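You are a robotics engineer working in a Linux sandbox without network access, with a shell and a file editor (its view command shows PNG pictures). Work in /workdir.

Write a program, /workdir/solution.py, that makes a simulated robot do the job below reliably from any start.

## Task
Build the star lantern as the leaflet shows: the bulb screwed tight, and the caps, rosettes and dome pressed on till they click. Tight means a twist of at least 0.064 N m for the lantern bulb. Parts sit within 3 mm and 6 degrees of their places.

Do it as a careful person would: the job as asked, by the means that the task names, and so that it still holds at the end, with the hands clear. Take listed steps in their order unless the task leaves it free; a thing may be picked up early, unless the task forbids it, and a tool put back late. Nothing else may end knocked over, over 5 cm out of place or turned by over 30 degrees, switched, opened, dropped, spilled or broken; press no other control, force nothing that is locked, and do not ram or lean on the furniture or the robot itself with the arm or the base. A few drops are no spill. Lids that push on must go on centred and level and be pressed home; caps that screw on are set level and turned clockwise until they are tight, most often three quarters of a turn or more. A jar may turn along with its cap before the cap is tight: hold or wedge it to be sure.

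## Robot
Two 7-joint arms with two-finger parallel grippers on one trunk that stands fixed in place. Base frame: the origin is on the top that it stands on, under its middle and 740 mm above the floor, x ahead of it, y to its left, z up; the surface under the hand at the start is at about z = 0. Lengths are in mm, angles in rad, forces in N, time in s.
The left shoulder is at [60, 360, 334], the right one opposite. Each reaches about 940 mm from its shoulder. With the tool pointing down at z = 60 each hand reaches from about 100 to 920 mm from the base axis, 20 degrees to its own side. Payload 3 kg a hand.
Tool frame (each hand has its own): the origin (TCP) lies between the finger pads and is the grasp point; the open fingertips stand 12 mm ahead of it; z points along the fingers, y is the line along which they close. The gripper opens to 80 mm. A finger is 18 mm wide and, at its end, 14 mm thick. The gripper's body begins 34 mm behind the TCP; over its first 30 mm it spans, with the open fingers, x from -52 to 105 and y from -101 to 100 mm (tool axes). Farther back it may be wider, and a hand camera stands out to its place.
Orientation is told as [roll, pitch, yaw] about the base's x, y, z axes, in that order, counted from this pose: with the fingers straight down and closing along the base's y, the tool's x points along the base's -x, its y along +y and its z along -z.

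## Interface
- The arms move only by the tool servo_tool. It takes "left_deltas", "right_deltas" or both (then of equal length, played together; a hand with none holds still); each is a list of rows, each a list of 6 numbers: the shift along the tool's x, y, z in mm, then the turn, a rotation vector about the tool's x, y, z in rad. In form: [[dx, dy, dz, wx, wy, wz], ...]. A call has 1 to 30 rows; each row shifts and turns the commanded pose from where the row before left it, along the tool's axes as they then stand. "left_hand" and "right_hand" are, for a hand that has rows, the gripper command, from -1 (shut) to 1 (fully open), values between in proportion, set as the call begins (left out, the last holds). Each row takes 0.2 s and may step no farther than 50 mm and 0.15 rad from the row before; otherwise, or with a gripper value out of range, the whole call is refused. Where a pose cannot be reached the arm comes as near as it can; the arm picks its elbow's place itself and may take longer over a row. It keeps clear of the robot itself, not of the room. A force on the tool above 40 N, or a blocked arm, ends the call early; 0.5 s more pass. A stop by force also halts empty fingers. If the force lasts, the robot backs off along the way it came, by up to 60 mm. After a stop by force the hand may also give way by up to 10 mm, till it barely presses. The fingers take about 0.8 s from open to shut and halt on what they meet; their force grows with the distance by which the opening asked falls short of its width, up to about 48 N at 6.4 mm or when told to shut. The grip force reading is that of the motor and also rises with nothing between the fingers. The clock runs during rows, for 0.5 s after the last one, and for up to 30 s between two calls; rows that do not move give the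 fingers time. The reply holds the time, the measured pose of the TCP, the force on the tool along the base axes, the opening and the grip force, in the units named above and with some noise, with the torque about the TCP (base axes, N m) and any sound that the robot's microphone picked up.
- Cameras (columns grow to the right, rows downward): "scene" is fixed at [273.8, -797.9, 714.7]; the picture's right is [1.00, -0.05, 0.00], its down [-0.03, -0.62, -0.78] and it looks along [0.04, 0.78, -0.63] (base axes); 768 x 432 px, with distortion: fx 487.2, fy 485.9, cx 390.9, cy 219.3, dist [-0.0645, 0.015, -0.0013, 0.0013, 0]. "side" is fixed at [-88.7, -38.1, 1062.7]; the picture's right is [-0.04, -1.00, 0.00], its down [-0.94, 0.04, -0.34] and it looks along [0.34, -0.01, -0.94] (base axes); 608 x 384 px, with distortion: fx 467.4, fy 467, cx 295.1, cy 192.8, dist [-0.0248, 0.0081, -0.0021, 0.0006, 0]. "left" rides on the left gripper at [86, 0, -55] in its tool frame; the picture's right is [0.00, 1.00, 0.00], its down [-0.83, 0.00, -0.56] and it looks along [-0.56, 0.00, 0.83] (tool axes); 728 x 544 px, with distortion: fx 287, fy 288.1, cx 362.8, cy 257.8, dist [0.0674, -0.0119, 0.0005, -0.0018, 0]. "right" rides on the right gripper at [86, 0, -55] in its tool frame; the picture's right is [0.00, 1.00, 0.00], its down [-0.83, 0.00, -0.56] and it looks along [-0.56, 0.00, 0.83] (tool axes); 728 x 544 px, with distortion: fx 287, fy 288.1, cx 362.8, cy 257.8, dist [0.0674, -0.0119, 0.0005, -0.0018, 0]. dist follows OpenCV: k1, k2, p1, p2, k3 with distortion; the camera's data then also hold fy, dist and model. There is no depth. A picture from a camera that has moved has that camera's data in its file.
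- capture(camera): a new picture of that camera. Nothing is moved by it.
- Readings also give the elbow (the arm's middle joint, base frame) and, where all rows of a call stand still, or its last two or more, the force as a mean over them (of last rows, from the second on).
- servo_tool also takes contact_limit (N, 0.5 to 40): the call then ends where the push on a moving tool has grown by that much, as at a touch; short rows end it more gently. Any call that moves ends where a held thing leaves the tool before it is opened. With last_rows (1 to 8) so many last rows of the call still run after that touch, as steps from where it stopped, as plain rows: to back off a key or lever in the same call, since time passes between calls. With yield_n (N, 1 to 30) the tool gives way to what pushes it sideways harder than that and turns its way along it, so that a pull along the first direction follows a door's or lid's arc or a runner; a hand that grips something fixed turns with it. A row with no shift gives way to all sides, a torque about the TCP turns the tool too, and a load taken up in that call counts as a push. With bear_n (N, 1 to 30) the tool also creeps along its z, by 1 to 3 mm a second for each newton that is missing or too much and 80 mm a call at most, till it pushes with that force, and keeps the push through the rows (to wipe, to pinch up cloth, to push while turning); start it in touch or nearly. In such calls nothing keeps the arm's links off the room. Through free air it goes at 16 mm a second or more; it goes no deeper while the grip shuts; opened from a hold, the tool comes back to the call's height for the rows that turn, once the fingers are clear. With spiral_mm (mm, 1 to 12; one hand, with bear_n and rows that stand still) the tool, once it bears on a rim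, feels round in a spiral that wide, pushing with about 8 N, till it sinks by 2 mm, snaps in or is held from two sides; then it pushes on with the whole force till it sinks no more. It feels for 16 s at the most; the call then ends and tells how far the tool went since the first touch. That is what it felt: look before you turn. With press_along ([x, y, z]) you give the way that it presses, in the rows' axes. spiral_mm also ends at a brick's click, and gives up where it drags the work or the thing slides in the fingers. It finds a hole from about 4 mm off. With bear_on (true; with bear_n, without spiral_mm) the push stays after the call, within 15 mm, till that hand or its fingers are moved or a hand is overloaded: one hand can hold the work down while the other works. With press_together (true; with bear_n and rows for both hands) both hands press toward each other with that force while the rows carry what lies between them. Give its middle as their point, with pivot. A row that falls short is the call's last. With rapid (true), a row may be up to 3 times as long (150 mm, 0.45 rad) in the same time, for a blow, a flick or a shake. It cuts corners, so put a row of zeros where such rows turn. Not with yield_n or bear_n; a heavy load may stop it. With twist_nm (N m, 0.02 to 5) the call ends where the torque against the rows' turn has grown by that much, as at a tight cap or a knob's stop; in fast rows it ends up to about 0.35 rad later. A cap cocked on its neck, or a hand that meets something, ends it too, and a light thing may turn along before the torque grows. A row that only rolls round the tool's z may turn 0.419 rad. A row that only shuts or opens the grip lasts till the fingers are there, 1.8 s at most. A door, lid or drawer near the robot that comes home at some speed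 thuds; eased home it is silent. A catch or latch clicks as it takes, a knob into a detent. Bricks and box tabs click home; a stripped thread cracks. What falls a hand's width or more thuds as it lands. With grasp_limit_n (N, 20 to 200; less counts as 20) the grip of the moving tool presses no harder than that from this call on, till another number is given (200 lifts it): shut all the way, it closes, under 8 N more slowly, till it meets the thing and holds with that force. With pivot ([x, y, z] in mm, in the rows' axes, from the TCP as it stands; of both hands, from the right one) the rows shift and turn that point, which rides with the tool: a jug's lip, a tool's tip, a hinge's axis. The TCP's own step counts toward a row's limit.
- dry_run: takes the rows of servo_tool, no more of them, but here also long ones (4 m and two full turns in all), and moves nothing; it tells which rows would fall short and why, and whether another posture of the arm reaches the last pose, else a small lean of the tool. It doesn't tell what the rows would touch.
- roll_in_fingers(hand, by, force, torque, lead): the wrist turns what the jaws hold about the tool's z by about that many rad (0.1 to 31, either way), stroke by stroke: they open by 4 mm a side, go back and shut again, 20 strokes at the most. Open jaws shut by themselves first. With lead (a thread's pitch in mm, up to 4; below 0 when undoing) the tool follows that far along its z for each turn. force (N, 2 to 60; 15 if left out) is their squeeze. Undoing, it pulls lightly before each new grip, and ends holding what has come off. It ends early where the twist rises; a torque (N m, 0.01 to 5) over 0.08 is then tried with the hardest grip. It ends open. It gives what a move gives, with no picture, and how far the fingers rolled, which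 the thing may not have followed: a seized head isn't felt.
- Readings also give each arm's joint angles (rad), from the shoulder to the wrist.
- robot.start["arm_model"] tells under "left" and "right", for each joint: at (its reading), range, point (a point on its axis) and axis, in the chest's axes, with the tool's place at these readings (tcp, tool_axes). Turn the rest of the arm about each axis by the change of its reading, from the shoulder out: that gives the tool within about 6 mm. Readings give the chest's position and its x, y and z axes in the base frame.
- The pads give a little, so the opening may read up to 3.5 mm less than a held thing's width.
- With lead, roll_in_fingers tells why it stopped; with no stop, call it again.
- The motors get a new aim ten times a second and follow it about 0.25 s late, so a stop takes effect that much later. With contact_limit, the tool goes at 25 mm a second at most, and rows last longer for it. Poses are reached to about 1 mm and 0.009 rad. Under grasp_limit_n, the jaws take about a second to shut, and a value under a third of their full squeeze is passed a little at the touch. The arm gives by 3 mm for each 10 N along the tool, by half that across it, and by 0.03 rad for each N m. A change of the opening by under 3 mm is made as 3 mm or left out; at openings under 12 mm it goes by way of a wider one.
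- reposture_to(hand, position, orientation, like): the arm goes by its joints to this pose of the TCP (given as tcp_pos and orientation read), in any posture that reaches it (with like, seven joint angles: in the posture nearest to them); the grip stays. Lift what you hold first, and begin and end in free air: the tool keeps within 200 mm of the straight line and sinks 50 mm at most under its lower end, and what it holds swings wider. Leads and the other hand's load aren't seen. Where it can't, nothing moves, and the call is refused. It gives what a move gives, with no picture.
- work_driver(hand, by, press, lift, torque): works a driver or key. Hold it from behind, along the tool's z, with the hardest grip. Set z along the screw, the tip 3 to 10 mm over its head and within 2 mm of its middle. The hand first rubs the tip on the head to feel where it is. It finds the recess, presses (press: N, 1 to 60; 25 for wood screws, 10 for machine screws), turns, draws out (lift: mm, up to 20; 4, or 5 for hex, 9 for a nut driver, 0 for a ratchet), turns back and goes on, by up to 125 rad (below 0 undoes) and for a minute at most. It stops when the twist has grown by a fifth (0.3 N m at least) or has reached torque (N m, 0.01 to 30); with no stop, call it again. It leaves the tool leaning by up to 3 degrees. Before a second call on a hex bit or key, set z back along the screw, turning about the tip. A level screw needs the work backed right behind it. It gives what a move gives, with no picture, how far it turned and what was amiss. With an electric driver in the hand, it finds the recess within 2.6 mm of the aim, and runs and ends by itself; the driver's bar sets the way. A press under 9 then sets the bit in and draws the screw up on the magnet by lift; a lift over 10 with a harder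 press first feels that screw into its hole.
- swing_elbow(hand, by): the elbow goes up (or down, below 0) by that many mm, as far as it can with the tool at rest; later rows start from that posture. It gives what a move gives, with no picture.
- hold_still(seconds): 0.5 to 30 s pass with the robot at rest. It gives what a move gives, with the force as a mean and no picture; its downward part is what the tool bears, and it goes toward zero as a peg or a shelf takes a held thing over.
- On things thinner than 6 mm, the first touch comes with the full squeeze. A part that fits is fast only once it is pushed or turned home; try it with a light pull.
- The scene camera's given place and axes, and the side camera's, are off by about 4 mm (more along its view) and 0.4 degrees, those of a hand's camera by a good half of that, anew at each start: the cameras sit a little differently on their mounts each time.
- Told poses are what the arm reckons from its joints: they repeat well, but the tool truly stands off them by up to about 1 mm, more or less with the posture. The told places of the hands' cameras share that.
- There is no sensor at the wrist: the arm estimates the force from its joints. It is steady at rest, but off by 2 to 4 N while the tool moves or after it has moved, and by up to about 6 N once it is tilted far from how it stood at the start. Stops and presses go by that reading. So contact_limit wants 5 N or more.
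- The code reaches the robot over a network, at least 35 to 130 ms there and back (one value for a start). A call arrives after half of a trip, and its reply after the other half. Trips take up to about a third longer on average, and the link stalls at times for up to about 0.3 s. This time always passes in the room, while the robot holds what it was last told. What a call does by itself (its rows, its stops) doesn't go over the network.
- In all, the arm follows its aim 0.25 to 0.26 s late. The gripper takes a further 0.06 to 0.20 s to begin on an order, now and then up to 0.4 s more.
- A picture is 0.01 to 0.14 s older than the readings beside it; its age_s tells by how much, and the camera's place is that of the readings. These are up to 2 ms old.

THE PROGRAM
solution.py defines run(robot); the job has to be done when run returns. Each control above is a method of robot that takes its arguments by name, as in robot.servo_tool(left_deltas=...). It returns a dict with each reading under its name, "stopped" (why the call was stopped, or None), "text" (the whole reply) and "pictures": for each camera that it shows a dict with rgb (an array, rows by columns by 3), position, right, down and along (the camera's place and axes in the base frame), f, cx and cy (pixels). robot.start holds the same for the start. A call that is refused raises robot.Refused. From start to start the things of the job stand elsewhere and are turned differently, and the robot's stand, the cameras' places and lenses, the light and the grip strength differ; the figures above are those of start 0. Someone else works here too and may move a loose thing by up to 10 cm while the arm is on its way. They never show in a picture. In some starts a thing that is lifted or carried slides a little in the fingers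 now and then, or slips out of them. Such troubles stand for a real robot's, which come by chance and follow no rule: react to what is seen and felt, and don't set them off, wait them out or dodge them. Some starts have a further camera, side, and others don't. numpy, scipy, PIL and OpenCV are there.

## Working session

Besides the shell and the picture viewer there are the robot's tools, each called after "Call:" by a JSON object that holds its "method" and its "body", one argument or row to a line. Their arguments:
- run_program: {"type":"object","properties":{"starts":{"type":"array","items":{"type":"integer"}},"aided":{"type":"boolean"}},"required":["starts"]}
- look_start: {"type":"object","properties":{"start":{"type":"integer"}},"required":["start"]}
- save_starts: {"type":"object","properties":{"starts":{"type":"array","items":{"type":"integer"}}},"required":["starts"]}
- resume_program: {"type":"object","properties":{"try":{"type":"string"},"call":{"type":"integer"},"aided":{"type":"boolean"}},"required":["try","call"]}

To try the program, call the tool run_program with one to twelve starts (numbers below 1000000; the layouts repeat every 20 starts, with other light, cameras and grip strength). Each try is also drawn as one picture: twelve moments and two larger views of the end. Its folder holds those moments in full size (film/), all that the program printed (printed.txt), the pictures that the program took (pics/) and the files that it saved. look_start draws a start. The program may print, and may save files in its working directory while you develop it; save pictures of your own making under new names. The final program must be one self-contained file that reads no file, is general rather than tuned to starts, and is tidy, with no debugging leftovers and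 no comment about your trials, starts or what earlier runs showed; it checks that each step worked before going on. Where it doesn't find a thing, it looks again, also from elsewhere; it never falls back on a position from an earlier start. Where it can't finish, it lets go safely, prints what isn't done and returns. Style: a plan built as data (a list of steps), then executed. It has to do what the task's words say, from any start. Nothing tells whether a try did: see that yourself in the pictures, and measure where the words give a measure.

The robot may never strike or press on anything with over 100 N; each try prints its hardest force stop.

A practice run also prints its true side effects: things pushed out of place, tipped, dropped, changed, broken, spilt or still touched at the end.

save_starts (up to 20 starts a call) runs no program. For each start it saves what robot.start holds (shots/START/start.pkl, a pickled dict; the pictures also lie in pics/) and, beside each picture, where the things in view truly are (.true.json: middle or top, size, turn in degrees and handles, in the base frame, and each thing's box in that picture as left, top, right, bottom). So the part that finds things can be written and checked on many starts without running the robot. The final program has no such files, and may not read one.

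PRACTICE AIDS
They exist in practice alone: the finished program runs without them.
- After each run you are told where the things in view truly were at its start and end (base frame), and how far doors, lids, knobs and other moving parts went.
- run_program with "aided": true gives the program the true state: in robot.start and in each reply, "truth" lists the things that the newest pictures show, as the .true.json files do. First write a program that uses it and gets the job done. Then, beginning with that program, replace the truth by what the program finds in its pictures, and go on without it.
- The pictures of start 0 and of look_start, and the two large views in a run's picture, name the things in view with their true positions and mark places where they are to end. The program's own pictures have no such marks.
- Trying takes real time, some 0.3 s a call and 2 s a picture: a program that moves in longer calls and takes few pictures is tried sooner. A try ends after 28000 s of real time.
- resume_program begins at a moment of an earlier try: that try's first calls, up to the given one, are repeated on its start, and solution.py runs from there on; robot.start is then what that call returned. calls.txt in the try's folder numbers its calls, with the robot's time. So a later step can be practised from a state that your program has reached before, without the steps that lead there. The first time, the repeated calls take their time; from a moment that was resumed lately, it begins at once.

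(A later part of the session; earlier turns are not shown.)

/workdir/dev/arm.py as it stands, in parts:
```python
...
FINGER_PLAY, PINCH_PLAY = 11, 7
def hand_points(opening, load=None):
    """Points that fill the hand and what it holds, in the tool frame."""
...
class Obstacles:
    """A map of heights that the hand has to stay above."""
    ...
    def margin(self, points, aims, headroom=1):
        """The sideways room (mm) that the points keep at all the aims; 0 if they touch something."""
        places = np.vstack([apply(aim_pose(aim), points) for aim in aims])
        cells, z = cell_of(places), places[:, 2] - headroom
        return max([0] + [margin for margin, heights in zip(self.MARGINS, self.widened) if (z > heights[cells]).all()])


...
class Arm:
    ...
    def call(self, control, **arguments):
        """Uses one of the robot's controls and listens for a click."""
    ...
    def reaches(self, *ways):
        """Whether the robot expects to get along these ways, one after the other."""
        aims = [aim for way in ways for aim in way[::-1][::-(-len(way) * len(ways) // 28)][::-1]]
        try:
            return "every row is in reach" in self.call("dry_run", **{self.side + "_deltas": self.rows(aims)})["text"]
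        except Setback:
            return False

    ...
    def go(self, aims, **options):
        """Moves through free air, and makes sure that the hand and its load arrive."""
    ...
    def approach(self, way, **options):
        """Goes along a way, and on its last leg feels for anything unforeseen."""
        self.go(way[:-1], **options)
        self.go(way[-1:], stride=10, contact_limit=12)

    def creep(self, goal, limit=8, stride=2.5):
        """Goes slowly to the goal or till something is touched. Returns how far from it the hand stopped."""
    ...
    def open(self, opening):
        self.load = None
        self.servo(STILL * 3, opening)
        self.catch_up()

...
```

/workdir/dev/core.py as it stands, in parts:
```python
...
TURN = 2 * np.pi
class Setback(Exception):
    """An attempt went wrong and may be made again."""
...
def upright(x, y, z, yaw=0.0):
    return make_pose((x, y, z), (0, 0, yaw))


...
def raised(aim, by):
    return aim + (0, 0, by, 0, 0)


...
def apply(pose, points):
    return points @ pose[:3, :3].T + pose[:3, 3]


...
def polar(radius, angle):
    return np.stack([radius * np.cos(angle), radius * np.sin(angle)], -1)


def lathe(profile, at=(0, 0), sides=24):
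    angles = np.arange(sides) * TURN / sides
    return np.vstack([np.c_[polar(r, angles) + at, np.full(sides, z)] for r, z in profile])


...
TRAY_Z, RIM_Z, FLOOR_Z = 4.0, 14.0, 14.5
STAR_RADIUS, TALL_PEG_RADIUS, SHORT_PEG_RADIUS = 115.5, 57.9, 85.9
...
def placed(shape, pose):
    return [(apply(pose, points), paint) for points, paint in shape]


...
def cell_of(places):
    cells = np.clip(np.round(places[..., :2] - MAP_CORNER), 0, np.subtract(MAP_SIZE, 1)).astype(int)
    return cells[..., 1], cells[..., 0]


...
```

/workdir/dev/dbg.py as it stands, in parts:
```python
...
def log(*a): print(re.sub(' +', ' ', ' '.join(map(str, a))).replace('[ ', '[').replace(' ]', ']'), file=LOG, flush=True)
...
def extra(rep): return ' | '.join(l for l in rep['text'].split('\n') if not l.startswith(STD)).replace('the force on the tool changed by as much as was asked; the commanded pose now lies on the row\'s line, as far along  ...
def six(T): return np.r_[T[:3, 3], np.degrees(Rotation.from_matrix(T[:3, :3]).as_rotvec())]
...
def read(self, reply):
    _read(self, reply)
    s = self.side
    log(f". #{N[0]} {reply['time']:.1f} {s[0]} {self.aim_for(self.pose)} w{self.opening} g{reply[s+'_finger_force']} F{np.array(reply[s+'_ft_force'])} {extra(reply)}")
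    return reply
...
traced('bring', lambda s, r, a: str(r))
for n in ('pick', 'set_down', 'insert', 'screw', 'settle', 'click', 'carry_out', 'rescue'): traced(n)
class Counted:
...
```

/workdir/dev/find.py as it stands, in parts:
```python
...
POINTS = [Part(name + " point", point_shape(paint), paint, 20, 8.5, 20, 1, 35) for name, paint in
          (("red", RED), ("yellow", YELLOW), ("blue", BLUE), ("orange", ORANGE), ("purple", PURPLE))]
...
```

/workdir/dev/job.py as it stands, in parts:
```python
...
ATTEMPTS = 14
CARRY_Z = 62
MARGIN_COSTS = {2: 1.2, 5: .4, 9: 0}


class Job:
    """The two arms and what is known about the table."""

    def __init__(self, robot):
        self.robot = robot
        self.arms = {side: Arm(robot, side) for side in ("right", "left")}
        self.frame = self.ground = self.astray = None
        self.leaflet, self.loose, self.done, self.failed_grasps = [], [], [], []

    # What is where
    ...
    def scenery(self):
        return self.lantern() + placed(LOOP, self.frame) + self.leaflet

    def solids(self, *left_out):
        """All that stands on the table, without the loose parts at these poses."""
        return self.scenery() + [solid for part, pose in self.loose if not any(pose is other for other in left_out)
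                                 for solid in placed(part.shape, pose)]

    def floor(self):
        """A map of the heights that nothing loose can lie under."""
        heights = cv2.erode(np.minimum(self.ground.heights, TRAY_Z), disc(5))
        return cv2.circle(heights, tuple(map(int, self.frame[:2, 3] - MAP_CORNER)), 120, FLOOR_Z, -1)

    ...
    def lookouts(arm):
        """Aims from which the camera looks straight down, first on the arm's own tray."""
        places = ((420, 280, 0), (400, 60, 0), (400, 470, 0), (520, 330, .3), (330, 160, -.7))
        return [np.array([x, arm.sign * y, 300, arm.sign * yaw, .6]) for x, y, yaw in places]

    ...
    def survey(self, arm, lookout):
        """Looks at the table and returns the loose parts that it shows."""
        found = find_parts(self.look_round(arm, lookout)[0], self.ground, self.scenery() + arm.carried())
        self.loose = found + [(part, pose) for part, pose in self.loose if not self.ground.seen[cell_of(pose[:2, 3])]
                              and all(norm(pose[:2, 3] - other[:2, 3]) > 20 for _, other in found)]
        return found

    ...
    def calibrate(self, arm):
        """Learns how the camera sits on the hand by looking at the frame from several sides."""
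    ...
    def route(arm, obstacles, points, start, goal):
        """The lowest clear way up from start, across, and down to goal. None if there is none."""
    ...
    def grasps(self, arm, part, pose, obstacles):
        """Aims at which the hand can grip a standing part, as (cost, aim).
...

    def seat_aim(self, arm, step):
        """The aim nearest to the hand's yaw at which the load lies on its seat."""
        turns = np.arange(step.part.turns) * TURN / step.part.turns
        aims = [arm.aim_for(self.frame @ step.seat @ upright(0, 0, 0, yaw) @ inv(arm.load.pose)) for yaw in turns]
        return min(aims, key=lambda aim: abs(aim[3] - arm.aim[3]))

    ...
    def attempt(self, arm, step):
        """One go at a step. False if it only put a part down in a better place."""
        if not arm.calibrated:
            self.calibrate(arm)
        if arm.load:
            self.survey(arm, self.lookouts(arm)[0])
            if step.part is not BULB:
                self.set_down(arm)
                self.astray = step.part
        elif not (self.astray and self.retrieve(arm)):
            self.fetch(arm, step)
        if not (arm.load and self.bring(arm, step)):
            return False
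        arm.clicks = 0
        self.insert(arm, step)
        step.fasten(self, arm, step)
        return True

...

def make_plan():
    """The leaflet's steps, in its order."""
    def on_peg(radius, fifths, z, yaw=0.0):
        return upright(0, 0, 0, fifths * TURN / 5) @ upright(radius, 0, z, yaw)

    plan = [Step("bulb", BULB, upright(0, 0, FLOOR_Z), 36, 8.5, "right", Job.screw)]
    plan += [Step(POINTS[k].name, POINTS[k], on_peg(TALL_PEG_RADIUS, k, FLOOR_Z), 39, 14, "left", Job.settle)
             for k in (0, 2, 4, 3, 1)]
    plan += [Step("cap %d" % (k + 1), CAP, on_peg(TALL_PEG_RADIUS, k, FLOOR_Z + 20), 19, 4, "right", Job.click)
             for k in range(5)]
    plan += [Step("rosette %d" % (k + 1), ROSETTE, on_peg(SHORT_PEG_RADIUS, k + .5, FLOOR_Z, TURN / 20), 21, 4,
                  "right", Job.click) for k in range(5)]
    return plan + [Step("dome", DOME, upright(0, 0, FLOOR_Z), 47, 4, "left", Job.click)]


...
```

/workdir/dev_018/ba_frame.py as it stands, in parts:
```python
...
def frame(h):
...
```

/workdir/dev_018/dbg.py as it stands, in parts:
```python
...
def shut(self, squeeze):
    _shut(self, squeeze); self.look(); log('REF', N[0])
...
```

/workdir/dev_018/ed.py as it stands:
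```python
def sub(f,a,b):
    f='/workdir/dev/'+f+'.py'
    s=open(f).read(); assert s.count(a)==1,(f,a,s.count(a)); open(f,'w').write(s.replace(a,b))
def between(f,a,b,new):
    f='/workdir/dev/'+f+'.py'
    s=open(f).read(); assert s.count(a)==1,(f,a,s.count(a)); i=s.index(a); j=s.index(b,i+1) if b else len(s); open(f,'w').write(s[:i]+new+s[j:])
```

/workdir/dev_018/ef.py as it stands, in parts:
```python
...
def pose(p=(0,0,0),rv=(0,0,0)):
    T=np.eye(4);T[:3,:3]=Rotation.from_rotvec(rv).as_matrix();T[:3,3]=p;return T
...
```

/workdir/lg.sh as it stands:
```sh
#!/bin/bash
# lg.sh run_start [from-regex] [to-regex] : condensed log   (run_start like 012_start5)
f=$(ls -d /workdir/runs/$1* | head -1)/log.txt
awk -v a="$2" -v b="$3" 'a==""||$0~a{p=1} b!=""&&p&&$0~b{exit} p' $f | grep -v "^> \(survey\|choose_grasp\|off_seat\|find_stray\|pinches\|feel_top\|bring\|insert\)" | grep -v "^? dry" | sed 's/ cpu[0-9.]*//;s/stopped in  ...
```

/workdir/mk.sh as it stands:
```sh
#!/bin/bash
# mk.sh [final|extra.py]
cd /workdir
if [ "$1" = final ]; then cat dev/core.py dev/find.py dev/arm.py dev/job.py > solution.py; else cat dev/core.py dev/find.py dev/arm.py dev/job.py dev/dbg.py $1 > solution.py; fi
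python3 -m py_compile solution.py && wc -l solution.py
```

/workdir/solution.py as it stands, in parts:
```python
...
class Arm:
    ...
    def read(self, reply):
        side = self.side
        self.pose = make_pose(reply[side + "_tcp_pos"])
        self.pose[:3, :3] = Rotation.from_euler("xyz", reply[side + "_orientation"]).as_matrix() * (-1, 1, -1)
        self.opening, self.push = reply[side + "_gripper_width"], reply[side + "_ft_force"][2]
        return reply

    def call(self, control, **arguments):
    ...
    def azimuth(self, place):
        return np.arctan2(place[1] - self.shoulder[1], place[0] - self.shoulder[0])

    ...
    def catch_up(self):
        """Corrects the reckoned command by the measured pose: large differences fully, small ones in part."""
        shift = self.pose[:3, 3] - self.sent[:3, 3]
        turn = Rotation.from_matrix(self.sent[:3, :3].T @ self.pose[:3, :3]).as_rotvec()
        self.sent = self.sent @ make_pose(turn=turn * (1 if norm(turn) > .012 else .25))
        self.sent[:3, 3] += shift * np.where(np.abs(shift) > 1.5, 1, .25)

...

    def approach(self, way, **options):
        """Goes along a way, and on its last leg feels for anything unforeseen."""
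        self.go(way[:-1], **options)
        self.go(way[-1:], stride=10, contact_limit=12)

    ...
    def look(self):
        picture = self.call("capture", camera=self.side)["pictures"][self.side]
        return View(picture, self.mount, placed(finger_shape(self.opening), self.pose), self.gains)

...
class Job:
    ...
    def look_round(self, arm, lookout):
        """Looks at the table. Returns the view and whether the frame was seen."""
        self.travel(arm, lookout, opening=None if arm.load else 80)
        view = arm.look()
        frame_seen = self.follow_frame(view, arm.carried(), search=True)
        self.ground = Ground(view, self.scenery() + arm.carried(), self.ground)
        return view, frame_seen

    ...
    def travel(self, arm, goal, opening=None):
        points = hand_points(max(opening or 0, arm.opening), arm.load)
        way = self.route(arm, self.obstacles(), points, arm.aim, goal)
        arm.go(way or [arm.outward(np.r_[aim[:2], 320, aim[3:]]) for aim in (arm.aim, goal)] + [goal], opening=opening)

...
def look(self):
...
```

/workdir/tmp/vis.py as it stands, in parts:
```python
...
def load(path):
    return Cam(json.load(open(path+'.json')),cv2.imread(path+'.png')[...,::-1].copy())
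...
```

```bash
cd /workdir; for d in runs/02[4-7]_start*; do n=$(grep -c "robot's body" $d/log.txt); m=$(grep -c "? dry" $d/log.txt); echo -n "$(basename $d):$n/$m "; done; echo; grep -h "? dry" runs/02[4-7]_start*/log.txt | sed 's/[0-9.]\+/N/g' | sort | uniq -c | sort -rn | head; python3 - <<'P'
import pickle
s=pickle.load(open('/workdir/shots/0/start.pkl','rb'))
print(s.keys()); print(s['arm_model']['right'])
P
```

```text
024_start104:0/0 024_start107:0/0 025_start100:28/29 025_start103:3/4 025_start105:4/4 025_start110:0/0 025_start111:10/12 025_start112:0/0 025_start113:0/0 025_start114:0/0 025_start115:0/0 025_start116:1/1 026_start117:3/3 026_start118:0/0 026_start119:1/1 026_start120:25/31 026_start121:0/0 026_start122:0/0 026_start123:4/3 026_start124:0/0 026_start125:4/4 026_start126:0/0 026_start127:0/0 026_start128:2/2 027_start129:0/0 027_start130:2/0 027_start131:6/8 027_start132:0/0 027_start133:0/0 027_start134:0/0 027_start135:0/0 027_start136:1/1 027_start137:3/3 027_start138:0/0 027_start139:1/1 027_start140:27/28 
     24 ? dry right hand would fall short: row N, N, N (row N: the arm would meet the robot's body; short by N mm and N rad; no clear posture reache
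     18 ? dry right hand would fall short: row N, N (row N: the arm would meet the robot's body; short by N mm and N rad; no clear posture reaches th
     17 ? dry right hand would fall short: row N, N, N (row N: the arm would meet the robot's body; short by N mm and N rad; no clear posture reaches
     10 ? dry left hand would fall short: row N, N, N (row N: the arm would meet the robot's body; short by N mm and N rad; no clear posture reac
      9 ? dry left hand would fall short: row N, N, N (row N: the arm would meet the robot's body; short by N mm and N rad; no clear posture reaches 
      6 ? dry left hand would fall short: row N (row N: the arm would meet the robot's body; short by N mm and N rad; no clear posture reaches the 
      5 ? dry right hand would fall short: row N (row N: the arm would meet the robot's body; short by N mm and N rad; no clear posture reaches the
      5 ? dry left hand would fall short: row N, N, N (row N: the arm would meet the robot's body; short by N mm and N rad; no clear posture reaches
      5 ? dry left hand would fall short: row N, N (row N: the arm would meet the robot's body; short by N mm and N rad; no clear posture reaches the
      4 ? dry left hand would fall short: row N, N, N, N, N, N (row N: the arm would meet the robot's body; short by N mm and N rad; no clear post
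dict_keys(['stopped', 'text', 'time', 'left_tcp_pos', 'left_orientation', 'left_ft_force', 'left_ft_torque', 'left_gripper_width', 'left_finger_force', 'left_joint angles', 'left_elbow', 'right_tcp_pos', 'right_orientation', 'right_ft_force', 'right_ft_torque', 'right_gripper_width', 'right_finger_force', 'right_joint angles', 'right_elbow', 'chest position', 'chest axes', 'pictures', 'arm_model'])
{'at': [-0.2145, -0.35954, -0.00262, 2.50891, -0.0014, 0.99274, -0.21677], 'range': [[-2.86234, 2.86234], [-1.72788, 1.72788], [-2.86234, 2.86234], [0.10472, 3.03687], [-2.86234, 2.86234], [-0.57596, 3.12414], [-3.64774, 2.07694]], 'point': [[60.0, -360.0, 0.0], [60.0, -360.0, 0.0], [-48.6, -336.3, 295.8], [26.8, -353.0, 324.9], [384.8, -431.8, 183.9], [384.8, -431.8, 183.9], [470.7, -450.7, 76.9]], 'axis': [[0.0, 0.0, 1.0], [0.2129, 0.9771, 0.0], [-0.3437, 0.0749, 0.9361], [0.2153, 0.9766, 0.0009], [0.8177, -0.1797, -0.5469], [0.2145, 0.9767, -0.0002], [-0.0006, -0.0001, -1.0]], 'slides': [False, False, False, False, False, False, False], 'tcp': [470.7, -450.7, -23.1], 'tool_axes': [[-1.0, -0.0005, 0.0006], [-0.0005, 1.0, -0.0001], [-0.0006, -0.0001, -1.0]]}
```

```bash
cd /workdir; cp -r dev dev_027; python3 - <<'P'
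exec(open('/workdir/dev/ed.py').read())
sub('job','CARRY_Z = 62\n','CARRY_Z = 62\nNEAREST_FRAME = 228\n')
sub('job','''    def seat_aim(self, arm, step):''','''    def make_room(self, arm):
        """Slides the frame away from the robot's post, by its farthest tall peg or the star point on that peg."""
        part, obstacles = POINTS[0], self.obstacles()
        points, ring = hand_points(part.width + FINGER_PLAY), apply(self.frame, lathe([(130, 0)], sides=60))
        beside = Obstacles(self.ground, self.solids()[len(self.scenery()) - len(self.leaflet):]).widened[0]
        shifts = [shift for shift in polar(45, np.array([0, .3, -.3, .6, -.6, .9, -.9]))
                  if not beside[cell_of(ring[:, :2] + shift)].any()]
        peg = max((self.frame @ on_peg(TALL_PEG_RADIUS, k, FLOOR_Z) for k in range(5)), key=lambda pose: pose[0, 3])
        for _, aim in sorted(self.grasps(arm, part, peg, obstacles), key=lambda choice: choice[0]) if shifts else []:
            way, goal = self.route(arm, obstacles, points, arm.aim, raised(aim, 35)), aim + (*shifts[0], 0, 0, 0)
            if way and arm.reaches(way, [aim], [goal]):
                arm.approach(way, opening=part.width + FINGER_PLAY)
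                if arm.creep(aim) > 3:
                    raise Setback("the fingers met something beside the frame's peg")
                arm.shut(20)
                arm.creep(goal, limit=15, stride=4)
                self.frame = upright(*(arm.aim - aim)[:2], 0) @ self.frame
                arm.open(part.width + FINGER_PLAY)
                return arm.go([raised(arm.aim, 35)], stride=10)

    def seat_aim(self, arm, step):''')
sub('job','''            self.calibrate(arm)
        if arm.load:''','''            self.calibrate(arm)
        if self.frame[0, 3] < NEAREST_FRAME and not arm.load:
            self.make_room(arm)
        if arm.load:''')
sub('job','''def make_plan():
    """The leaflet's steps, in its order."""
    def on_peg(radius, fifths, z, yaw=0.0):
        return upright(0, 0, 0, fifths * TURN / 5) @ upright(radius, 0, z, yaw)

''','''def make_plan():
    """The leaflet's steps, in its order."""
''')
sub('job','''class Job:
''','''def on_peg(radius, fifths, z, yaw=0.0):
    return upright(0, 0, 0, fifths * TURN / 5) @ upright(radius, 0, z, yaw)


class Job:
''')
P
sed -i "s|F{np.array(reply\[s+'_ft_force'\])} |F{np.array(reply[s+'_ft_force'])} E{np.array(reply[s+'_elbow']).round().astype(int)} J{np.array(reply[s+'_joint angles'])} |" dev/dbg.py; sed -i "s/for n in ('pick', 'set_down',/for n in ('make_room', 'pick', 'set_down',/" dev/dbg.py; grep -n "_elbow" dev/dbg.py | cut -c1-220; cat dev/ed.py
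```

```text
16:    log(f". #{N[0]} {reply['time']:.1f} {s[0]} {self.aim_for(self.pose)} w{self.opening} g{reply[s+'_finger_force']} F{np.array(reply[s+'_ft_force'])} E{np.array(reply[s+'_elbow']).round().astype(int)} J{np.array(repl
def sub(f,a,b):
    f='/workdir/dev/'+f+'.py'
    s=open(f).read(); assert s.count(a)==1,(f,a,s.count(a)); open(f,'w').write(s.replace(a,b))
def between(f,a,b,new):
    f='/workdir/dev/'+f+'.py'
    s=open(f).read(); assert s.count(a)==1,(f,a,s.count(a)); i=s.index(a); j=s.index(b,i+1) if b else len(s); open(f,'w').write(s[:i]+new+s[j:])
```

```bash
cd /workdir; python3 - <<'P'
exec(open('/workdir/dev/ed.py').read())
between('job','    def make_room(self, arm):','    def seat_aim(self, arm, step):','''    def make_room(self, arm):
        """Moves the frame away from the robot's post, as straight ahead as the things beside it allow."""
        beside = Obstacles(self.ground, self.leaflet + self.loose_solids())
        for shift in polar(45, np.array([0, .3, -.3, .6, -.6, .9, -.9])):
            if beside.margin(lathe([(127, 0)], sides=60), [[*self.frame[:2, 3] + shift, 2, 0, 0]]):
                return self.slide_frame(arm, shift)

    def slide_frame(self, arm, shift):
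        """Slides the frame over the table by its farthest tall peg, or by the star point that is on that peg."""
        part, obstacles = POINTS[0], self.obstacles()
        peg = max((self.frame @ on_peg(TALL_PEG_RADIUS, k, FLOOR_Z) for k in range(5)), key=lambda pose: pose[0, 3])
        opening = part.width + FINGER_PLAY
        for _, aim in sorted(self.grasps(arm, part, peg, obstacles), key=lambda choice: choice[0]):
            way = self.route(arm, obstacles, hand_points(opening), arm.aim, raised(aim, 35))
            goal = aim + (*shift, 0, 0, 0)
            if way and arm.reaches(way, [aim], [goal]):
                arm.approach(way, opening=opening)
                if arm.creep(aim) > 3:
                    raise Setback("the fingers met something beside the frame's peg")
                arm.shut(20)
                arm.creep(goal, limit=15, stride=4)
                self.frame = upright(*(arm.aim - aim)[:2], 0) @ self.frame
                arm.open(opening)
                return arm.go([raised(arm.aim, 35)], stride=10)

''')
between('job','    def solids(self, *left_out):','    def floor(self):','''    def loose_solids(self, *left_out):
        return [solid for part, pose in self.loose if not any(pose is other for other in left_out)
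                for solid in placed(part.shape, pose)]

    def solids(self, *left_out):
        """All that stands on the table, without the loose parts at these poses."""
        return self.scenery() + self.loose_solids(*left_out)

''')
P
cat > dev/x9.py <<'P'


import os
S = int(os.getcwd().split('start')[-1])
TARGET = {150: (195, -10), 151: (205, 0), 143: (229, -15), 147: (229, 5)}.get(S)
_calibrate = Job.calibrate
def calibrate(self, arm):
    global TARGET
    _calibrate(self, arm)
    if TARGET:
        t, TARGET = TARGET, None
        self.slide_frame(arm, np.subtract(t, self.frame[:2, 3]))
        self.survey(arm, self.lookouts(arm)[0])
        log('HARNESS frame', six(self.frame))
Job.calibrate = calibrate
P
./mk.sh dev/x9.py; awk 'length>120' dev/{core,find,arm,job}.py
```

```text
1559 solution.py
```

Call:
{"method": "run_program", "body": {
  "starts": [130,140,150,151,143,147]
}}

```text
start 130: the program ran to its end; ended at 836 s after 516 calls; force stops 0; side effects: none; picture: runs/028_start130/film.png
truly, at the start (base frame, mm): lantern frame middle [321.0, -27.0, 22.0], turned -83.0 degrees; red star point middle [384.0, 205.0, 14.0], turned -98.0 degrees; yellow star point middle [252.0, 363.0, 14.0], turned -116.0 degrees; blue star point middle [415.0, 305.0, 14.0], turned -103.0 degrees; orange star point middle [228.0, 255.0, 14.0], turned -94.0 degrees; purple star point middle [334.0, 336.0, 14.0], turned -113.0 degrees; brass cap middle [272.0, -240.0, 13.0], turned -89.0 degrees; brass cap middle [223.0, -277.0, 13.0], turned -89.0 degrees; brass cap middle [271.0, -315.0, 13.0], turned -89.0 degrees; brass cap middle [225.0, -356.0, 13.0], turned -89.0 degrees; brass cap middle [276.0, -390.0, 13.0], turned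 -89.0 degrees; green rosette middle [407.0, -240.0, 14.0], turned -89.0 degrees; green rosette middle [411.0, -310.0, 14.0], turned -72.0 degrees; green rosette middle [337.0, -244.0, 14.0], turned -55.0 degrees; green rosette middle [337.0, -314.0, 14.0], turned -38.0 degrees; green rosette middle [340.0, -384.0, 14.0], turned -21.0 degrees
truly, at the end (base frame, mm): lantern frame middle [321.0, -28.0, 22.0], turned -83.0 degrees; red star point middle [384.0, -21.0, 24.0], turned 7.0 degrees; yellow star point middle [327.0, 41.0, 24.0], turned 79.0 degrees; blue star point middle [249.0, 6.0, 24.0], turned 150.0 degrees; orange star point middle [260.0, -79.0, 24.0], turned -137.0 degrees; purple star point middle [342.0, -95.0, 24.0], turned -65.0 degrees; brass cap middle [370.0, -22.0, 43.0], turned -85.0 degrees; brass cap middle [270.0, -68.0, 43.0], turned -56.0 degrees; brass cap middle [262.0, -1.0, 43.0], turned -37.0 degrees; brass cap middle [336.0, -82.0, 43.0], turned -82.0 degrees; brass cap middle [324.0, 28.0, 43.0], turned -14.0 degrees; green rosette middle [375.0, 29.0, 24.0], turned -11.0 degrees; green rosette middle [276.0, 49.0, 24.0], turned -47.0 degrees; green rosette middle [227.0, -39.0, 24.0], turned -10.0 degrees; green rosette middle [387.0, -71.0, 24.0], turned 25.0 degrees; green rosette middle [295.0, -113.0, 24.0], turned 25.0 degrees
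The lantern is built.

start 140: the program ran to its end; ended at 853 s after 550 calls; force stops 0; side effects: none; picture: runs/028_start140/film.png
truly, at the start (base frame, mm): lantern frame middle [285.0, 33.0, 22.0], turned -80.0 degrees; red star point middle [368.0, 286.0, 14.0], turned -76.0 degrees; yellow star point middle [186.0, 384.0, 14.0], turned -94.0 degrees; blue star point middle [359.0, 391.0, 14.0], turned -81.0 degrees; orange star point middle [204.0, 275.0, 14.0], turned -72.0 degrees; purple star point middle [272.0, 390.0, 14.0], turned -91.0 degrees; brass cap middle [235.0, -185.0, 13.0], turned -90.0 degrees; brass cap middle [185.0, -220.0, 13.0], turned -90.0 degrees; brass cap middle [232.0, -260.0, 13.0], turned -90.0 degrees; brass cap middle [185.0, -300.0, 13.0], turned -90.0 degrees; brass cap middle [235.0, -335.0, 13.0], turned -90.0 degrees; green rosette middle [370.0, -188.0, 14.0], turned -90.0 degrees; green rosette middle [372.0, -258.0, 14.0], turned -73.0 degrees; green rosette middle [300.0, -190.0, 14.0], turned -56.0 degrees; green rosette middle [298.0, -260.0, 14.0], turned -39.0 degrees; green rosette middle [300.0, -330.0, 14.0], turned -22.0 degrees
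truly, at the end (base frame, mm): lantern frame middle [286.0, 28.0, 22.0], turned -81.0 degrees; red star point middle [349.0, 39.0, 24.0], turned 9.0 degrees; yellow star point middle [289.0, 98.0, 24.0], turned 81.0 degrees; blue star point middle [214.0, 59.0, 24.0], turned 153.0 degrees; orange star point middle [227.0, -25.0, 24.0], turned -135.0 degrees; purple star point middle [312.0, -37.0, 24.0], turned -63.0 degrees; brass cap middle [335.0, 36.0, 43.0], turned -71.0 degrees; brass cap middle [226.0, 53.0, 43.0], turned -68.0 degrees; brass cap middle [287.0, 84.0, 43.0], turned -52.0 degrees; brass cap middle [304.0, -25.0, 43.0], turned -70.0 degrees; brass cap middle [237.0, -15.0, 43.0], turned -37.0 degrees; green rosette middle [338.0, 87.0, 24.0], turned -8.0 degrees; green rosette middle [238.0, 103.0, 24.0], turned -45.0 degrees; green rosette middle [193.0, 13.0, 24.0], turned -9.0 degrees; green rosette middle [265.0, -59.0, 24.0], turned -84.0 degrees; green rosette middle [355.0, -12.0, 24.0], turned 27.0 degrees
The lantern is built.

start 150: the program ran to its end; ended at 829 s after 503 calls; force stops 0; side effects: none; picture: runs/028_start150/film.png
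truly, at the start (base frame, mm): lantern frame middle [321.0, -27.0, 22.0], turned -83.0 degrees; red star point middle [384.0, 205.0, 14.0], turned -98.0 degrees; yellow star point middle [252.0, 363.0, 14.0], turned -116.0 degrees; blue star point middle [415.0, 305.0, 14.0], turned -103.0 degrees; orange star point middle [228.0, 255.0, 14.0], turned -94.0 degrees; purple star point middle [334.0, 336.0, 14.0], turned -113.0 degrees; brass cap middle [272.0, -240.0, 13.0], turned -89.0 degrees; brass cap middle [223.0, -277.0, 13.0], turned -89.0 degrees; brass cap middle [271.0, -315.0, 13.0], turned -89.0 degrees; brass cap middle [225.0, -356.0, 13.0], turned -89.0 degrees; brass cap middle [276.0, -390.0, 13.0], turned -89.0 degrees; green rosette middle [407.0, -240.0, 14.0], turned -89.0 degrees; green rosette middle [411.0, -310.0, 14.0], turned -72.0 degrees; green rosette middle [337.0, -244.0, 14.0], turned -55.0 degrees; green rosette middle [337.0, -314.0, 14.0], turned -38.0 degrees; green rosette middle [340.0, -384.0, 14.0], turned -21.0 degrees
truly, at the end (base frame, mm): lantern frame middle [249.0, -15.0, 22.0], turned -77.0 degrees; red star point middle [312.0, 0.0, 24.0], turned 14.0 degrees; yellow star point middle [247.0, 55.0, 24.0], turned 86.0 degrees; blue star point middle [174.0, 11.0, 24.0], turned 157.0 degrees; orange star point middle [194.0, -73.0, 24.0], turned -131.0 degrees; purple star point middle [279.0, -78.0, 24.0], turned -58.0 degrees; brass cap middle [297.0, -4.0, 43.0], turned -62.0 degrees; brass cap middle [203.0, -61.0, 43.0], turned -54.0 degrees; brass cap middle [187.0, 5.0, 43.0], turned -43.0 degrees; brass cap middle [271.0, -67.0, 43.0], turned -81.0 degrees; brass cap middle [245.0, 41.0, 43.0], turned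 -21.0 degrees; green rosette middle [297.0, 48.0, 24.0], turned -76.0 degrees; green rosette middle [196.0, 56.0, 24.0], turned -41.0 degrees; green rosette middle [157.0, -37.0, 24.0], turned 68.0 degrees; green rosette middle [320.0, -50.0, 24.0], turned 31.0 degrees; green rosette middle [234.0, -103.0, 24.0], turned 32.0 degrees
The lantern is built.

start 151: the program ran to its end; ended at 966 s after 576 calls; force stops 1, the hardest at 40 N; side effects: none; picture: runs/028_start151/film.png
truly, at the start (base frame, mm): lantern frame middle [335.0, -20.0, 22.0], turned -90.0 degrees; red star point middle [391.0, 248.0, 14.0], turned -77.0 degrees; yellow star point middle [210.0, 348.0, 14.0], turned -95.0 degrees; blue star point middle [384.0, 352.0, 14.0], turned -82.0 degrees; orange star point middle [227.0, 239.0, 14.0], turned -73.0 degrees; purple star point middle [296.0, 352.0, 14.0], turned -92.0 degrees; brass cap middle [240.0, -254.0, 13.0], turned -80.0 degrees; brass cap middle [197.0, -297.0, 13.0], turned -80.0 degrees; brass cap middle [250.0, -328.0, 13.0], turned -80.0 degrees; brass cap middle [211.0, -376.0, 13.0], turned -80.0 degrees; brass cap middle [266.0, -401.0, 13.0], turned -80.0 degrees; green rosette middle [374.0, -233.0, 14.0], turned -80.0 degrees; green rosette middle [388.0, -302.0, 14.0], turned -63.0 degrees; green rosette middle [305.0, -247.0, 14.0], turned -46.0 degrees; green rosette middle [315.0, -316.0, 14.0], turned -29.0 degrees; green rosette middle [330.0, -385.0, 14.0], turned -12.0 degrees
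truly, at the end (base frame, mm): lantern frame middle [260.0, -9.0, 22.0], turned -77.0 degrees; red star point middle [322.0, 5.0, 24.0], turned 13.0 degrees; yellow star point middle [259.0, 61.0, 24.0], turned 85.0 degrees; blue star point middle [186.0, 17.0, 24.0], turned 157.0 degrees; orange star point middle [204.0, -66.0, 24.0], turned -131.0 degrees; purple star point middle [289.0, -74.0, 24.0], turned -59.0 degrees; brass cap middle [257.0, 47.0, 43.0], turned -39.0 degrees; brass cap middle [282.0, -61.0, 43.0], turned -37.0 degrees; brass cap middle [199.0, 12.0, 43.0], turned -18.0 degrees; brass cap middle [214.0, -54.0, 43.0], turned -57.0 degrees; brass cap middle [309.0, 2.0, 43.0], turned -16.0 degrees; green rosette middle [309.0, 54.0, 24.0], turned -5.0 degrees; green rosette middle [208.0, 63.0, 24.0], turned -41.0 degrees; green rosette middle [244.0, -96.0, 24.0], turned -113.0 degrees; green rosette middle [331.0, -45.0, 24.0], turned 30.0 degrees; green rosette middle [168.0, -30.0, 24.0], turned 66.0 degrees
The lantern is built.

start 143: the program ran to its end; ended at 874 s after 534 calls; force stops 0; side effects: none; picture: runs/028_start143/film.png
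truly, at the start (base frame, mm): lantern frame middle [311.0, -2.0, 22.0], turned -95.0 degrees; red star point middle [382.0, 236.0, 14.0], turned -89.0 degrees; yellow star point middle [226.0, 371.0, 14.0], turned -107.0 degrees; blue star point middle [397.0, 340.0, 14.0], turned -94.0 degrees; orange star point middle [220.0, 261.0, 14.0], turned -85.0 degrees; purple star point middle [311.0, 358.0, 14.0], turned -104.0 degrees; brass cap middle [241.0, -252.0, 13.0], turned -74.0 degrees; brass cap middle [202.0, -299.0, 13.0], turned -74.0 degrees; brass cap middle [258.0, -325.0, 13.0], turned -74.0 degrees; brass cap middle [223.0, -376.0, 13.0], turned -74.0 degrees; brass cap middle [281.0, -397.0, 13.0], turned -74.0 degrees; green rosette middle [371.0, -219.0, 14.0], turned -74.0 degrees; green rosette middle [392.0, -286.0, 14.0], turned -57.0 degrees; green rosette middle [305.0, -240.0, 14.0], turned -40.0 degrees; green rosette middle [321.0, -308.0, 14.0], turned -23.0 degrees; green rosette middle [342.0, -375.0, 14.0], turned -6.0 degrees
truly, at the end (base frame, mm): lantern frame middle [243.0, -8.0, 22.0], turned -105.0 degrees; red star point middle [305.0, -25.0, 24.0], turned -15.0 degrees; yellow star point middle [274.0, 55.0, 24.0], turned 57.0 degrees; blue star point middle [189.0, 49.0, 24.0], turned 129.0 degrees; orange star point middle [168.0, -33.0, 24.0], turned -159.0 degrees; purple star point middle [240.0, -78.0, 24.0], turned -86.0 degrees; brass cap middle [266.0, 43.0, 43.0], turned -42.0 degrees; brass cap middle [239.0, -64.0, 43.0], turned -134.0 degrees; brass cap middle [198.0, 39.0, 43.0], turned 0.0 degrees; brass cap middle [181.0, -27.0, 43.0], turned -55.0 degrees; brass cap middle [291.0, -20.0, 43.0],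 turned -13.0 degrees; green rosette middle [315.0, 26.0, 24.0], turned 76.0 degrees; green rosette middle [230.0, 80.0, 24.0], turned -68.0 degrees; green rosette middle [189.0, -78.0, 24.0], turned 40.0 degrees; green rosette middle [290.0, -72.0, 24.0], turned 3.0 degrees; green rosette middle [152.0, 16.0, 24.0], turned -177.0 degrees
The lantern is built.

start 147: the program ran to its end; ended at 945 s after 575 calls; force stops 1, the hardest at 40 N; side effects: none; picture: runs/028_start147/film.png
truly, at the start (base frame, mm): lantern frame middle [316.0, -27.0, 22.0], turned -92.0 degrees; red star point middle [412.0, 254.0, 14.0], turned -78.0 degrees; yellow star point middle [233.0, 357.0, 14.0], turned -96.0 degrees; blue star point middle [407.0, 358.0, 14.0], turned -83.0 degrees; orange star point middle [248.0, 248.0, 14.0], turned -74.0 degrees; purple star point middle [319.0, 360.0, 14.0], turned -93.0 degrees; brass cap middle [274.0, -224.0, 13.0], turned -92.0 degrees; brass cap middle [223.0, -257.0, 13.0], turned -92.0 degrees; brass cap middle [268.0, -299.0, 13.0], turned -92.0 degrees; brass cap middle [220.0, -337.0, 13.0], turned -92.0 degrees; brass cap middle [268.0, -374.0, 13.0], turned -92.0 degrees; green rosette middle [409.0, -232.0, 14.0], turned -92.0 degrees; green rosette middle [408.0, -302.0, 14.0], turned -75.0 degrees; green rosette middle [339.0, -232.0, 14.0], turned -58.0 degrees; green rosette middle [334.0, -302.0, 14.0], turned -41.0 degrees; green rosette middle [334.0, -372.0, 14.0], turned -24.0 degrees
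truly, at the end (base frame, mm): lantern frame middle [242.0, -1.0, 22.0], turned -86.0 degrees; red star point middle [306.0, 3.0, 24.0], turned 5.0 degrees; yellow star point middle [252.0, 69.0, 24.0], turned 76.0 degrees; blue star point middle [173.0, 37.0, 24.0], turned 148.0 degrees; orange star point middle [178.0, -48.0, 24.0], turned -139.0 degrees; purple star point middle [261.0, -69.0, 24.0], turned -68.0 degrees; brass cap middle [291.0, 2.0, 43.0], turned -107.0 degrees; brass cap middle [189.0, -39.0, 43.0], turned -68.0 degrees; brass cap middle [247.0, 54.0, 43.0], turned -46.0 degrees; brass cap middle [255.0, -56.0, 43.0], turned -102.0 degrees; brass cap middle [184.0, 29.0, 43.0], turned -11.0 degrees; green rosette middle [299.0, 53.0, 24.0], turned -14.0 degrees; green rosette middle [201.0, 78.0, 24.0], turned -53.0 degrees; green rosette middle [147.0, -8.0, 24.0], turned 59.0 degrees; green rosette middle [212.0, -85.0, 24.0], turned -50.0 degrees; green rosette middle [306.0, -48.0, 24.0], turned -16.0 degrees
cap 1: the cap left the fingers
The lantern is built.
```

```bash
cd /workdir; ./lg.sh 028_start150 "< calibrate" "> pick" | cut -c1-170; echo; grep "fit_frame" runs/028_start140/log.txt | awk '{print $2,$4,$5,$9}' | tr -d '[]' | awk '{if (NR==1|| ($2-x)^2+($3-y)^2>4) printf "%s; ", $0; x=$2;y=$3}'
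```

```text
< calibrate [1.19 1.61 3.06 -0.14 0.3 -0.68]
. #27 34.9 r [370.5 -19.7 73.8 0.76 -0.] w31.2 g0.0 F[1.7 -0.6 -1.2] E[200 -263 613] J[0.44 0.3 0.34 2.52 -0.28 0.36 0.27] 
. #28 35.8 r [370.4 -20.9 70.5 0.76 -0.] w31.2 g0.1 F[-1. 1.3 1.6] E[202 -262 611] J[0.45 0.31 0.33 2.51 -0.29 0.35 0.28] 
. #29 39.6 r [370.6 -20.5 35.7 0.76 -0.] w31.2 g0.0 F[2.5 -0.2 0.8] E[225 -245 591] J[0.51 0.41 0.25 2.48 -0.38 0.27 0.34] 
. #30 42.5 r [370.7 -20.6 35.8 0.76 -0.] w5.7 g18.9 F[1.5 2. 0.7] E[227 -247 591] J[0.49 0.41 0.27 2.48 -0.41 0.28 0.37] 
. #31 49.1 r [252.3 -2.5 34. 0.76 -0.] w6.1 g19.9 F[2.3 0.4 0.2] E[180 -224 606] J[0.74 0.34 0.24 2.65 -0.45 0.18 0.65] 
. #32 50.6 r [252.2 -2.8 35. 0.76 -0.] w6.1 g19.8 F[0.3 -0.5 -0.8] E[179 -224 606] J[0.74 0.34 0.24 2.65 -0.46 0.18 0.66] 
. #33 52.9 r [252.5 -1.8 34.7 0.76 -0.] w31.2 g0.0 F[1.6 0.1 -0.6] E[180 -224 606] J[0.74 0.34 0.24 2.65 -0.46 0.18 0.66] 
. #34 54.4 r [252.1 -2.4 69.9 0.76 -0.] w31.2 g0.1 F[2.7 -0.7 -2.1] E[156 -251 627] J[0.63 0.21 0.38 2.69 -0.31 0.27 0.55] 
. #35 57.6 r [419.7 -279.9 299.9 -0. 0.6] w80.2 g0.1 F[0.3 0.9 0.6] E[102 -350 658] J[0.08 -0.12 0.08 2.26 0.1 1.6 0.14] 
~ #36 fit_frame [197.6 -20.87 0.91 0.19 -0.02 20.21] d[1.23 -11.08 0.91 0.19 -0.03 12.78] n789 s0.95
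< survey ros(408,-239) ros(337,-243) ros(412,-309) ros(338,-314) ros(342,-384) bul(412,-377) cap(272,-241) cap(224,-277) cap(272,-316) cap(226,-357) cap(278,-390)
HARNESS frame [197.6 -20.87 0.91 0.19 -0.02 20.21]
> make_room
. #38 63.7 r [251. -1. 77.5 0.98 0.] w31.2 g0.1 F[2.3 0. 1.1] E[154 -258 630] J[0.56 0.19 0.45 2.69 -0.29 0.29 0.32] 
. #39 64.7 r [252.2 -1. 70.6 0.98 0.] w31.2 g0.1 F[1.3 1.3 1.5] E[160 -254 626] J[0.58 0.22 0.43 2.68 -0.33 0.28 0.33] 
. #40 68.3 r [251.8 -0.4 36. 0.98 0.] w31.2 g0.0 F[0.6 -0.3 0.9] E[184 -228 606] J[0.69 0.34 0.28 2.64 -0.48 0.2 0.45] 
. #41 71.2 r [252.3 -0.9 36. 0.98 0.] w5.7 g19.1 F[2.2 0.1 1.5] E[184 -228 606] J[0.69 0.34 0.28 2.64 -0.49 0.2 0.46] 
. #42 74.4 r [296.7 -1.6 34.5 0.98 0.] w5.7 g19.9 F[0.1 -1.2 0.4] E[202 -233 599] J[0.61 0.38 0.29 2.57 -0.47 0.23 0.35] 
. #43 75.9 r [297.2 -1. 36.3 0.98 0.] w30.8 g0.1 F[1.3 -0.2 0.3] E[202 -233 600] J[0.61 0.37 0.29 2.57 -0.46 0.24 0.35] 
. #44 77.5 r [297.4 -1.1 71. 0.98 0.] w30.8 g0.0 F[1. 0.4 -1.1] E[179 -255 620] J[0.51 0.26 0.41 2.61 -0.34 0.31 0.26] 
. #45 80.7 r [419.9 -279.8 299.8 0. 0.6] w80.2 g0.1 F[1. 0.3 0.8] E[100 -348 658] J[0.02 -0.13 0.14 2.27 0.11 1.59 0.12] 
~ #46 fit_frame [238.34 -16.03 0.61 0.14 -0.03 13.99] d[-2.21 6.12 0.61 0.13 -0.05 -6.22] n810 s0.95
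< survey ros(408,-239) ros(338,-244) ros(412,-310) ros(338,-314) ros(342,-384) bul(412,-377) cap(273,-241) cap(224,-277) cap(273,-316) cap(227,-357) cap(278,-390)
< choose_grasp [412.12 -377.22 30. -0.06 -0.]

#11 277.1 30.94 10.45; #13 273.24 32.16 10.06; #27 276.63 31.51 9.83; #73 280.02 29. 10.91; #88 277.79 28.93 11.; #117 280.2 29.32 10.85; #132 277.61 29.52 10.8; #139 280.02 29.26 10.85; #175 276.71 27.66 10.8; #182 280.64 28.22 10.83; #234 278.53 28.66 11.01; #242 276.56 29.52 10.05; #262 276.62 27.02 9.14; #522 281.47 25.4 10.04; #537 278.85 25.55 9.99; 
```

```bash
cd /workdir; for s in 130 147 151; do echo $s; grep " r \[4[12][0-9].[0-9]* -2[78]" runs/028_start$s/log.txt | grep " 0.6\]" | sed 's/.*E\[/E[/' | awk '{printf "%s %s %s | ", $1,$2,$3}'; echo; grep " l \[4[12][0-9].[0-9]* 2[78]" runs/028_start$s/log.txt | grep " 0.6\]" | sed 's/.*E\[/E[/' | awk '{printf "%s %s %s | ", $1,$2,$3}'; echo; done; grep -c "robot's body" runs/028_start*/log.txt
```

```text
130
E[100 -345 658] | E[100 -345 658] | E[96 -306 654] | E[101 -345 658] | E[100 -344 658] | E[102 -344 657] | E[102 -344 658] | E[102 -343 657] | E[102 -343 657] | E[100 -344 658] | E[100 -342 658] | E[99 -333 657] | E[100 -332 657] | 
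E[104 359 658] | E[104 358 658] | E[102 345 658] | E[106 373 657] | E[106 371 657] | E[111 404 654] | E[115 416 651] | E[116 427 649] | E[90 238 636] | E[105 373 657] | 
147
E[101 -348 658] | E[101 -348 658] | E[102 -351 658] | E[102 -351 658] | E[100 -332 657] | E[98 -325 657] | E[99 -337 657] | E[103 -338 657] | E[101 -338 657] | E[97 -337 658] | E[101 -336 657] | E[100 -344 658] | E[102 -343 657] | E[99 -340 658] | E[99 -340 658] | E[99 -332 657] | E[100 -337 657] | 
E[105 364 658] | E[104 363 658] | E[102 350 658] | E[104 369 658] | E[104 371 657] | E[107 369 657] | E[105 373 657] | E[106 371 657] | E[107 373 657] | E[103 357 658] | 
151
E[100 -339 658] | E[100 -339 658] | E[101 -338 657] | E[101 -336 657] | E[98 -327 657] | E[97 -328 657] | E[98 -321 656] | E[98 -323 656] | E[92 -174 600] | E[93 -151 582] | E[91 -229 632] | E[89 -238 636] | E[97 -327 657] | E[98 -326 657] | 
E[104 364 658] | E[104 365 658] | E[102 351 658] | E[104 366 658] | E[106 374 657] | E[105 372 657] | E[106 373 657] | E[104 374 657] | E[107 375 657] | E[104 361 658] | 
runs/028_start130/log.txt:0
runs/028_start140/log.txt:24
runs/028_start143/log.txt:2
runs/028_start147/log.txt:0
runs/028_start150/log.txt:0
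runs/028_start151/log.txt:11
```

```bash
cd /workdir; cat > dev/x10.py <<'P'


def run(robot):
    job = Job(Counted(robot)); arm = job.arms['right']
    arm.go([np.r_[arm.aim[:2], 350, arm.aim[3:]]]); arm.go([job.lookouts(arm)[0]])
    for by in (100, -70, 100, 100, -30, 100):
        try:
            r = arm.read(arm.call('swing_elbow', hand='right', by=by))
            print(by, r['time'], r['right_elbow'], r['right_tcp_pos'], r['right_orientation'], extra(r))
        except Setback as e: print(by, e)
    arm.go([raised(arm.aim, -30)]); print(arm.pose[:3, 3], arm.sent[:3, 3])
P
./mk.sh dev/x10.py
```

```text
1555 solution.py
```

Call:
{"method": "run_program", "body": {
  "starts": [0]
}}

```text
start 0: the program ran to its end; ended at 13 s after 9 calls; force stops 0; side effects: none; picture: runs/029_start0/film.png
truly, at the start (base frame, mm): lantern frame middle [285.0, 33.0, 22.0], turned -80.0 degrees; red star point middle [368.0, 286.0, 14.0], turned -76.0 degrees; yellow star point middle [186.0, 384.0, 14.0], turned -94.0 degrees; blue star point middle [359.0, 391.0, 14.0], turned -81.0 degrees; orange star point middle [204.0, 275.0, 14.0], turned -72.0 degrees; purple star point middle [272.0, 390.0, 14.0], turned -91.0 degrees; brass cap middle [235.0, -185.0, 13.0], turned -90.0 degrees; brass cap middle [185.0, -220.0, 13.0], turned -90.0 degrees; brass cap middle [232.0, -260.0, 13.0], turned -90.0 degrees; brass cap middle [185.0, -300.0, 13.0], turned -90.0 degrees; brass cap middle [235.0, -335.0, 13.0], turned -90.0 degrees; green rosette middle [370.0, -188.0, 14.0], turned -90.0 degrees; green rosette middle [372.0, -258.0, 14.0], turned -73.0 degrees; green rosette middle [300.0, -190.0, 14.0], turned -56.0 degrees; green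 rosette middle [298.0, -260.0, 14.0], turned -39.0 degrees; green rosette middle [300.0, -330.0, 14.0], turned -22.0 degrees
truly, at the end (base frame, mm): lantern frame middle [285.0, 33.0, 22.0], turned -80.0 degrees; red star point middle [368.0, 286.0, 14.0], turned -76.0 degrees; yellow star point middle [186.0, 384.0, 14.0], turned -94.0 degrees; blue star point middle [359.0, 391.0, 14.0], turned -81.0 degrees; orange star point middle [204.0, 275.0, 14.0], turned -72.0 degrees; purple star point middle [272.0, 390.0, 14.0], turned -91.0 degrees; brass cap middle [235.0, -185.0, 13.0], turned -90.0 degrees; brass cap middle [185.0, -220.0, 13.0], turned -90.0 degrees; brass cap middle [232.0, -260.0, 13.0], turned -90.0 degrees; brass cap middle [185.0, -300.0, 13.0], turned -90.0 degrees; brass cap middle [235.0, -335.0, 13.0], turned -90.0 degrees; green rosette middle [370.0, -188.0, 14.0], turned -90.0 degrees; green rosette middle [372.0, -258.0, 14.0], turned -73.0 degrees; green rosette middle [300.0, -190.0, 14.0], turned -56.0 degrees; green rosette middle [298.0, -260.0, 14.0], turned -39.0 degrees; green rosette middle [300.0, -330.0, 14.0], turned -22.0 degrees
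100 3.8 [101.1, -344.8, 657.9] [420.1, -280.1, 300.2] [-0.002, 0.599, -0.003] right hand out of reach, approached as far as the arm can: row 1
-70 6.3 [93.9, -160.1, 590.1] [420.2, -280.1, 300.1] [0.0, 0.601, -0.003] 
100 8.0 [95.0, -304.0, 653.9] [420.1, -280.0, 300.1] [-0.004, 0.599, -0.004] right hand out of reach, approached as far as the arm can: row 1
100 9.0 [95.1, -303.0, 654.0] [420.1, -280.0, 300.3] [-0.002, 0.599, -0.004] right hand out of reach, approached as far as the arm can: row 1
-30 10.5 [91.1, -220.0, 626.9] [420.3, -280.0, 300.3] [-0.002, 0.6, -0.003] 
100 11.8 [94.9, -297.0, 653.0] [420.1, -280.0, 300.1] [-0.002, 0.6, -0.003] right hand out of reach, approached as far as the arm can: row 1
[ 420.3 -280.   270. ] [ 420.06 -279.94  270.03]
```

```bash
cd /workdir; python3 - <<'P'
exec(open('/workdir/dev/ed.py').read())
sub('arm','''        self.opening, self.push = reply[side + "_gripper_width"], reply[side + "_ft_force"][2]
''','''        self.opening, self.push = reply[side + "_gripper_width"], reply[side + "_ft_force"][2]
        self.elbow = np.array(reply[side + "_elbow"])
''')
sub('arm','''    def approach(self, way, **options):''','''    def lift_elbow(self):
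        """Swings the elbow back up if it has sagged to one side."""
        if abs((self.elbow - self.shoulder)[:2] @ polar(1, self.azimuth(self.aim) + TURN / 4)) > 80:
            self.read(self.call("swing_elbow", hand=self.side, by=100))
            self.catch_up()

    def approach(self, way, **options):''')
sub('job','''        self.travel(arm, lookout, opening=None if arm.load else 80)
        view = arm.look()
''','''        self.travel(arm, lookout, opening=None if arm.load else 80)
        arm.lift_elbow()
        view = arm.look()
''')
P
./mk.sh final; awk 'length>120' solution.py; python3 -m pyflakes solution.py 2>&1 | head -5; cp solution.py sol_030.py
```

```text
1462 solution.py
python3.13: No module named pyflakes
```

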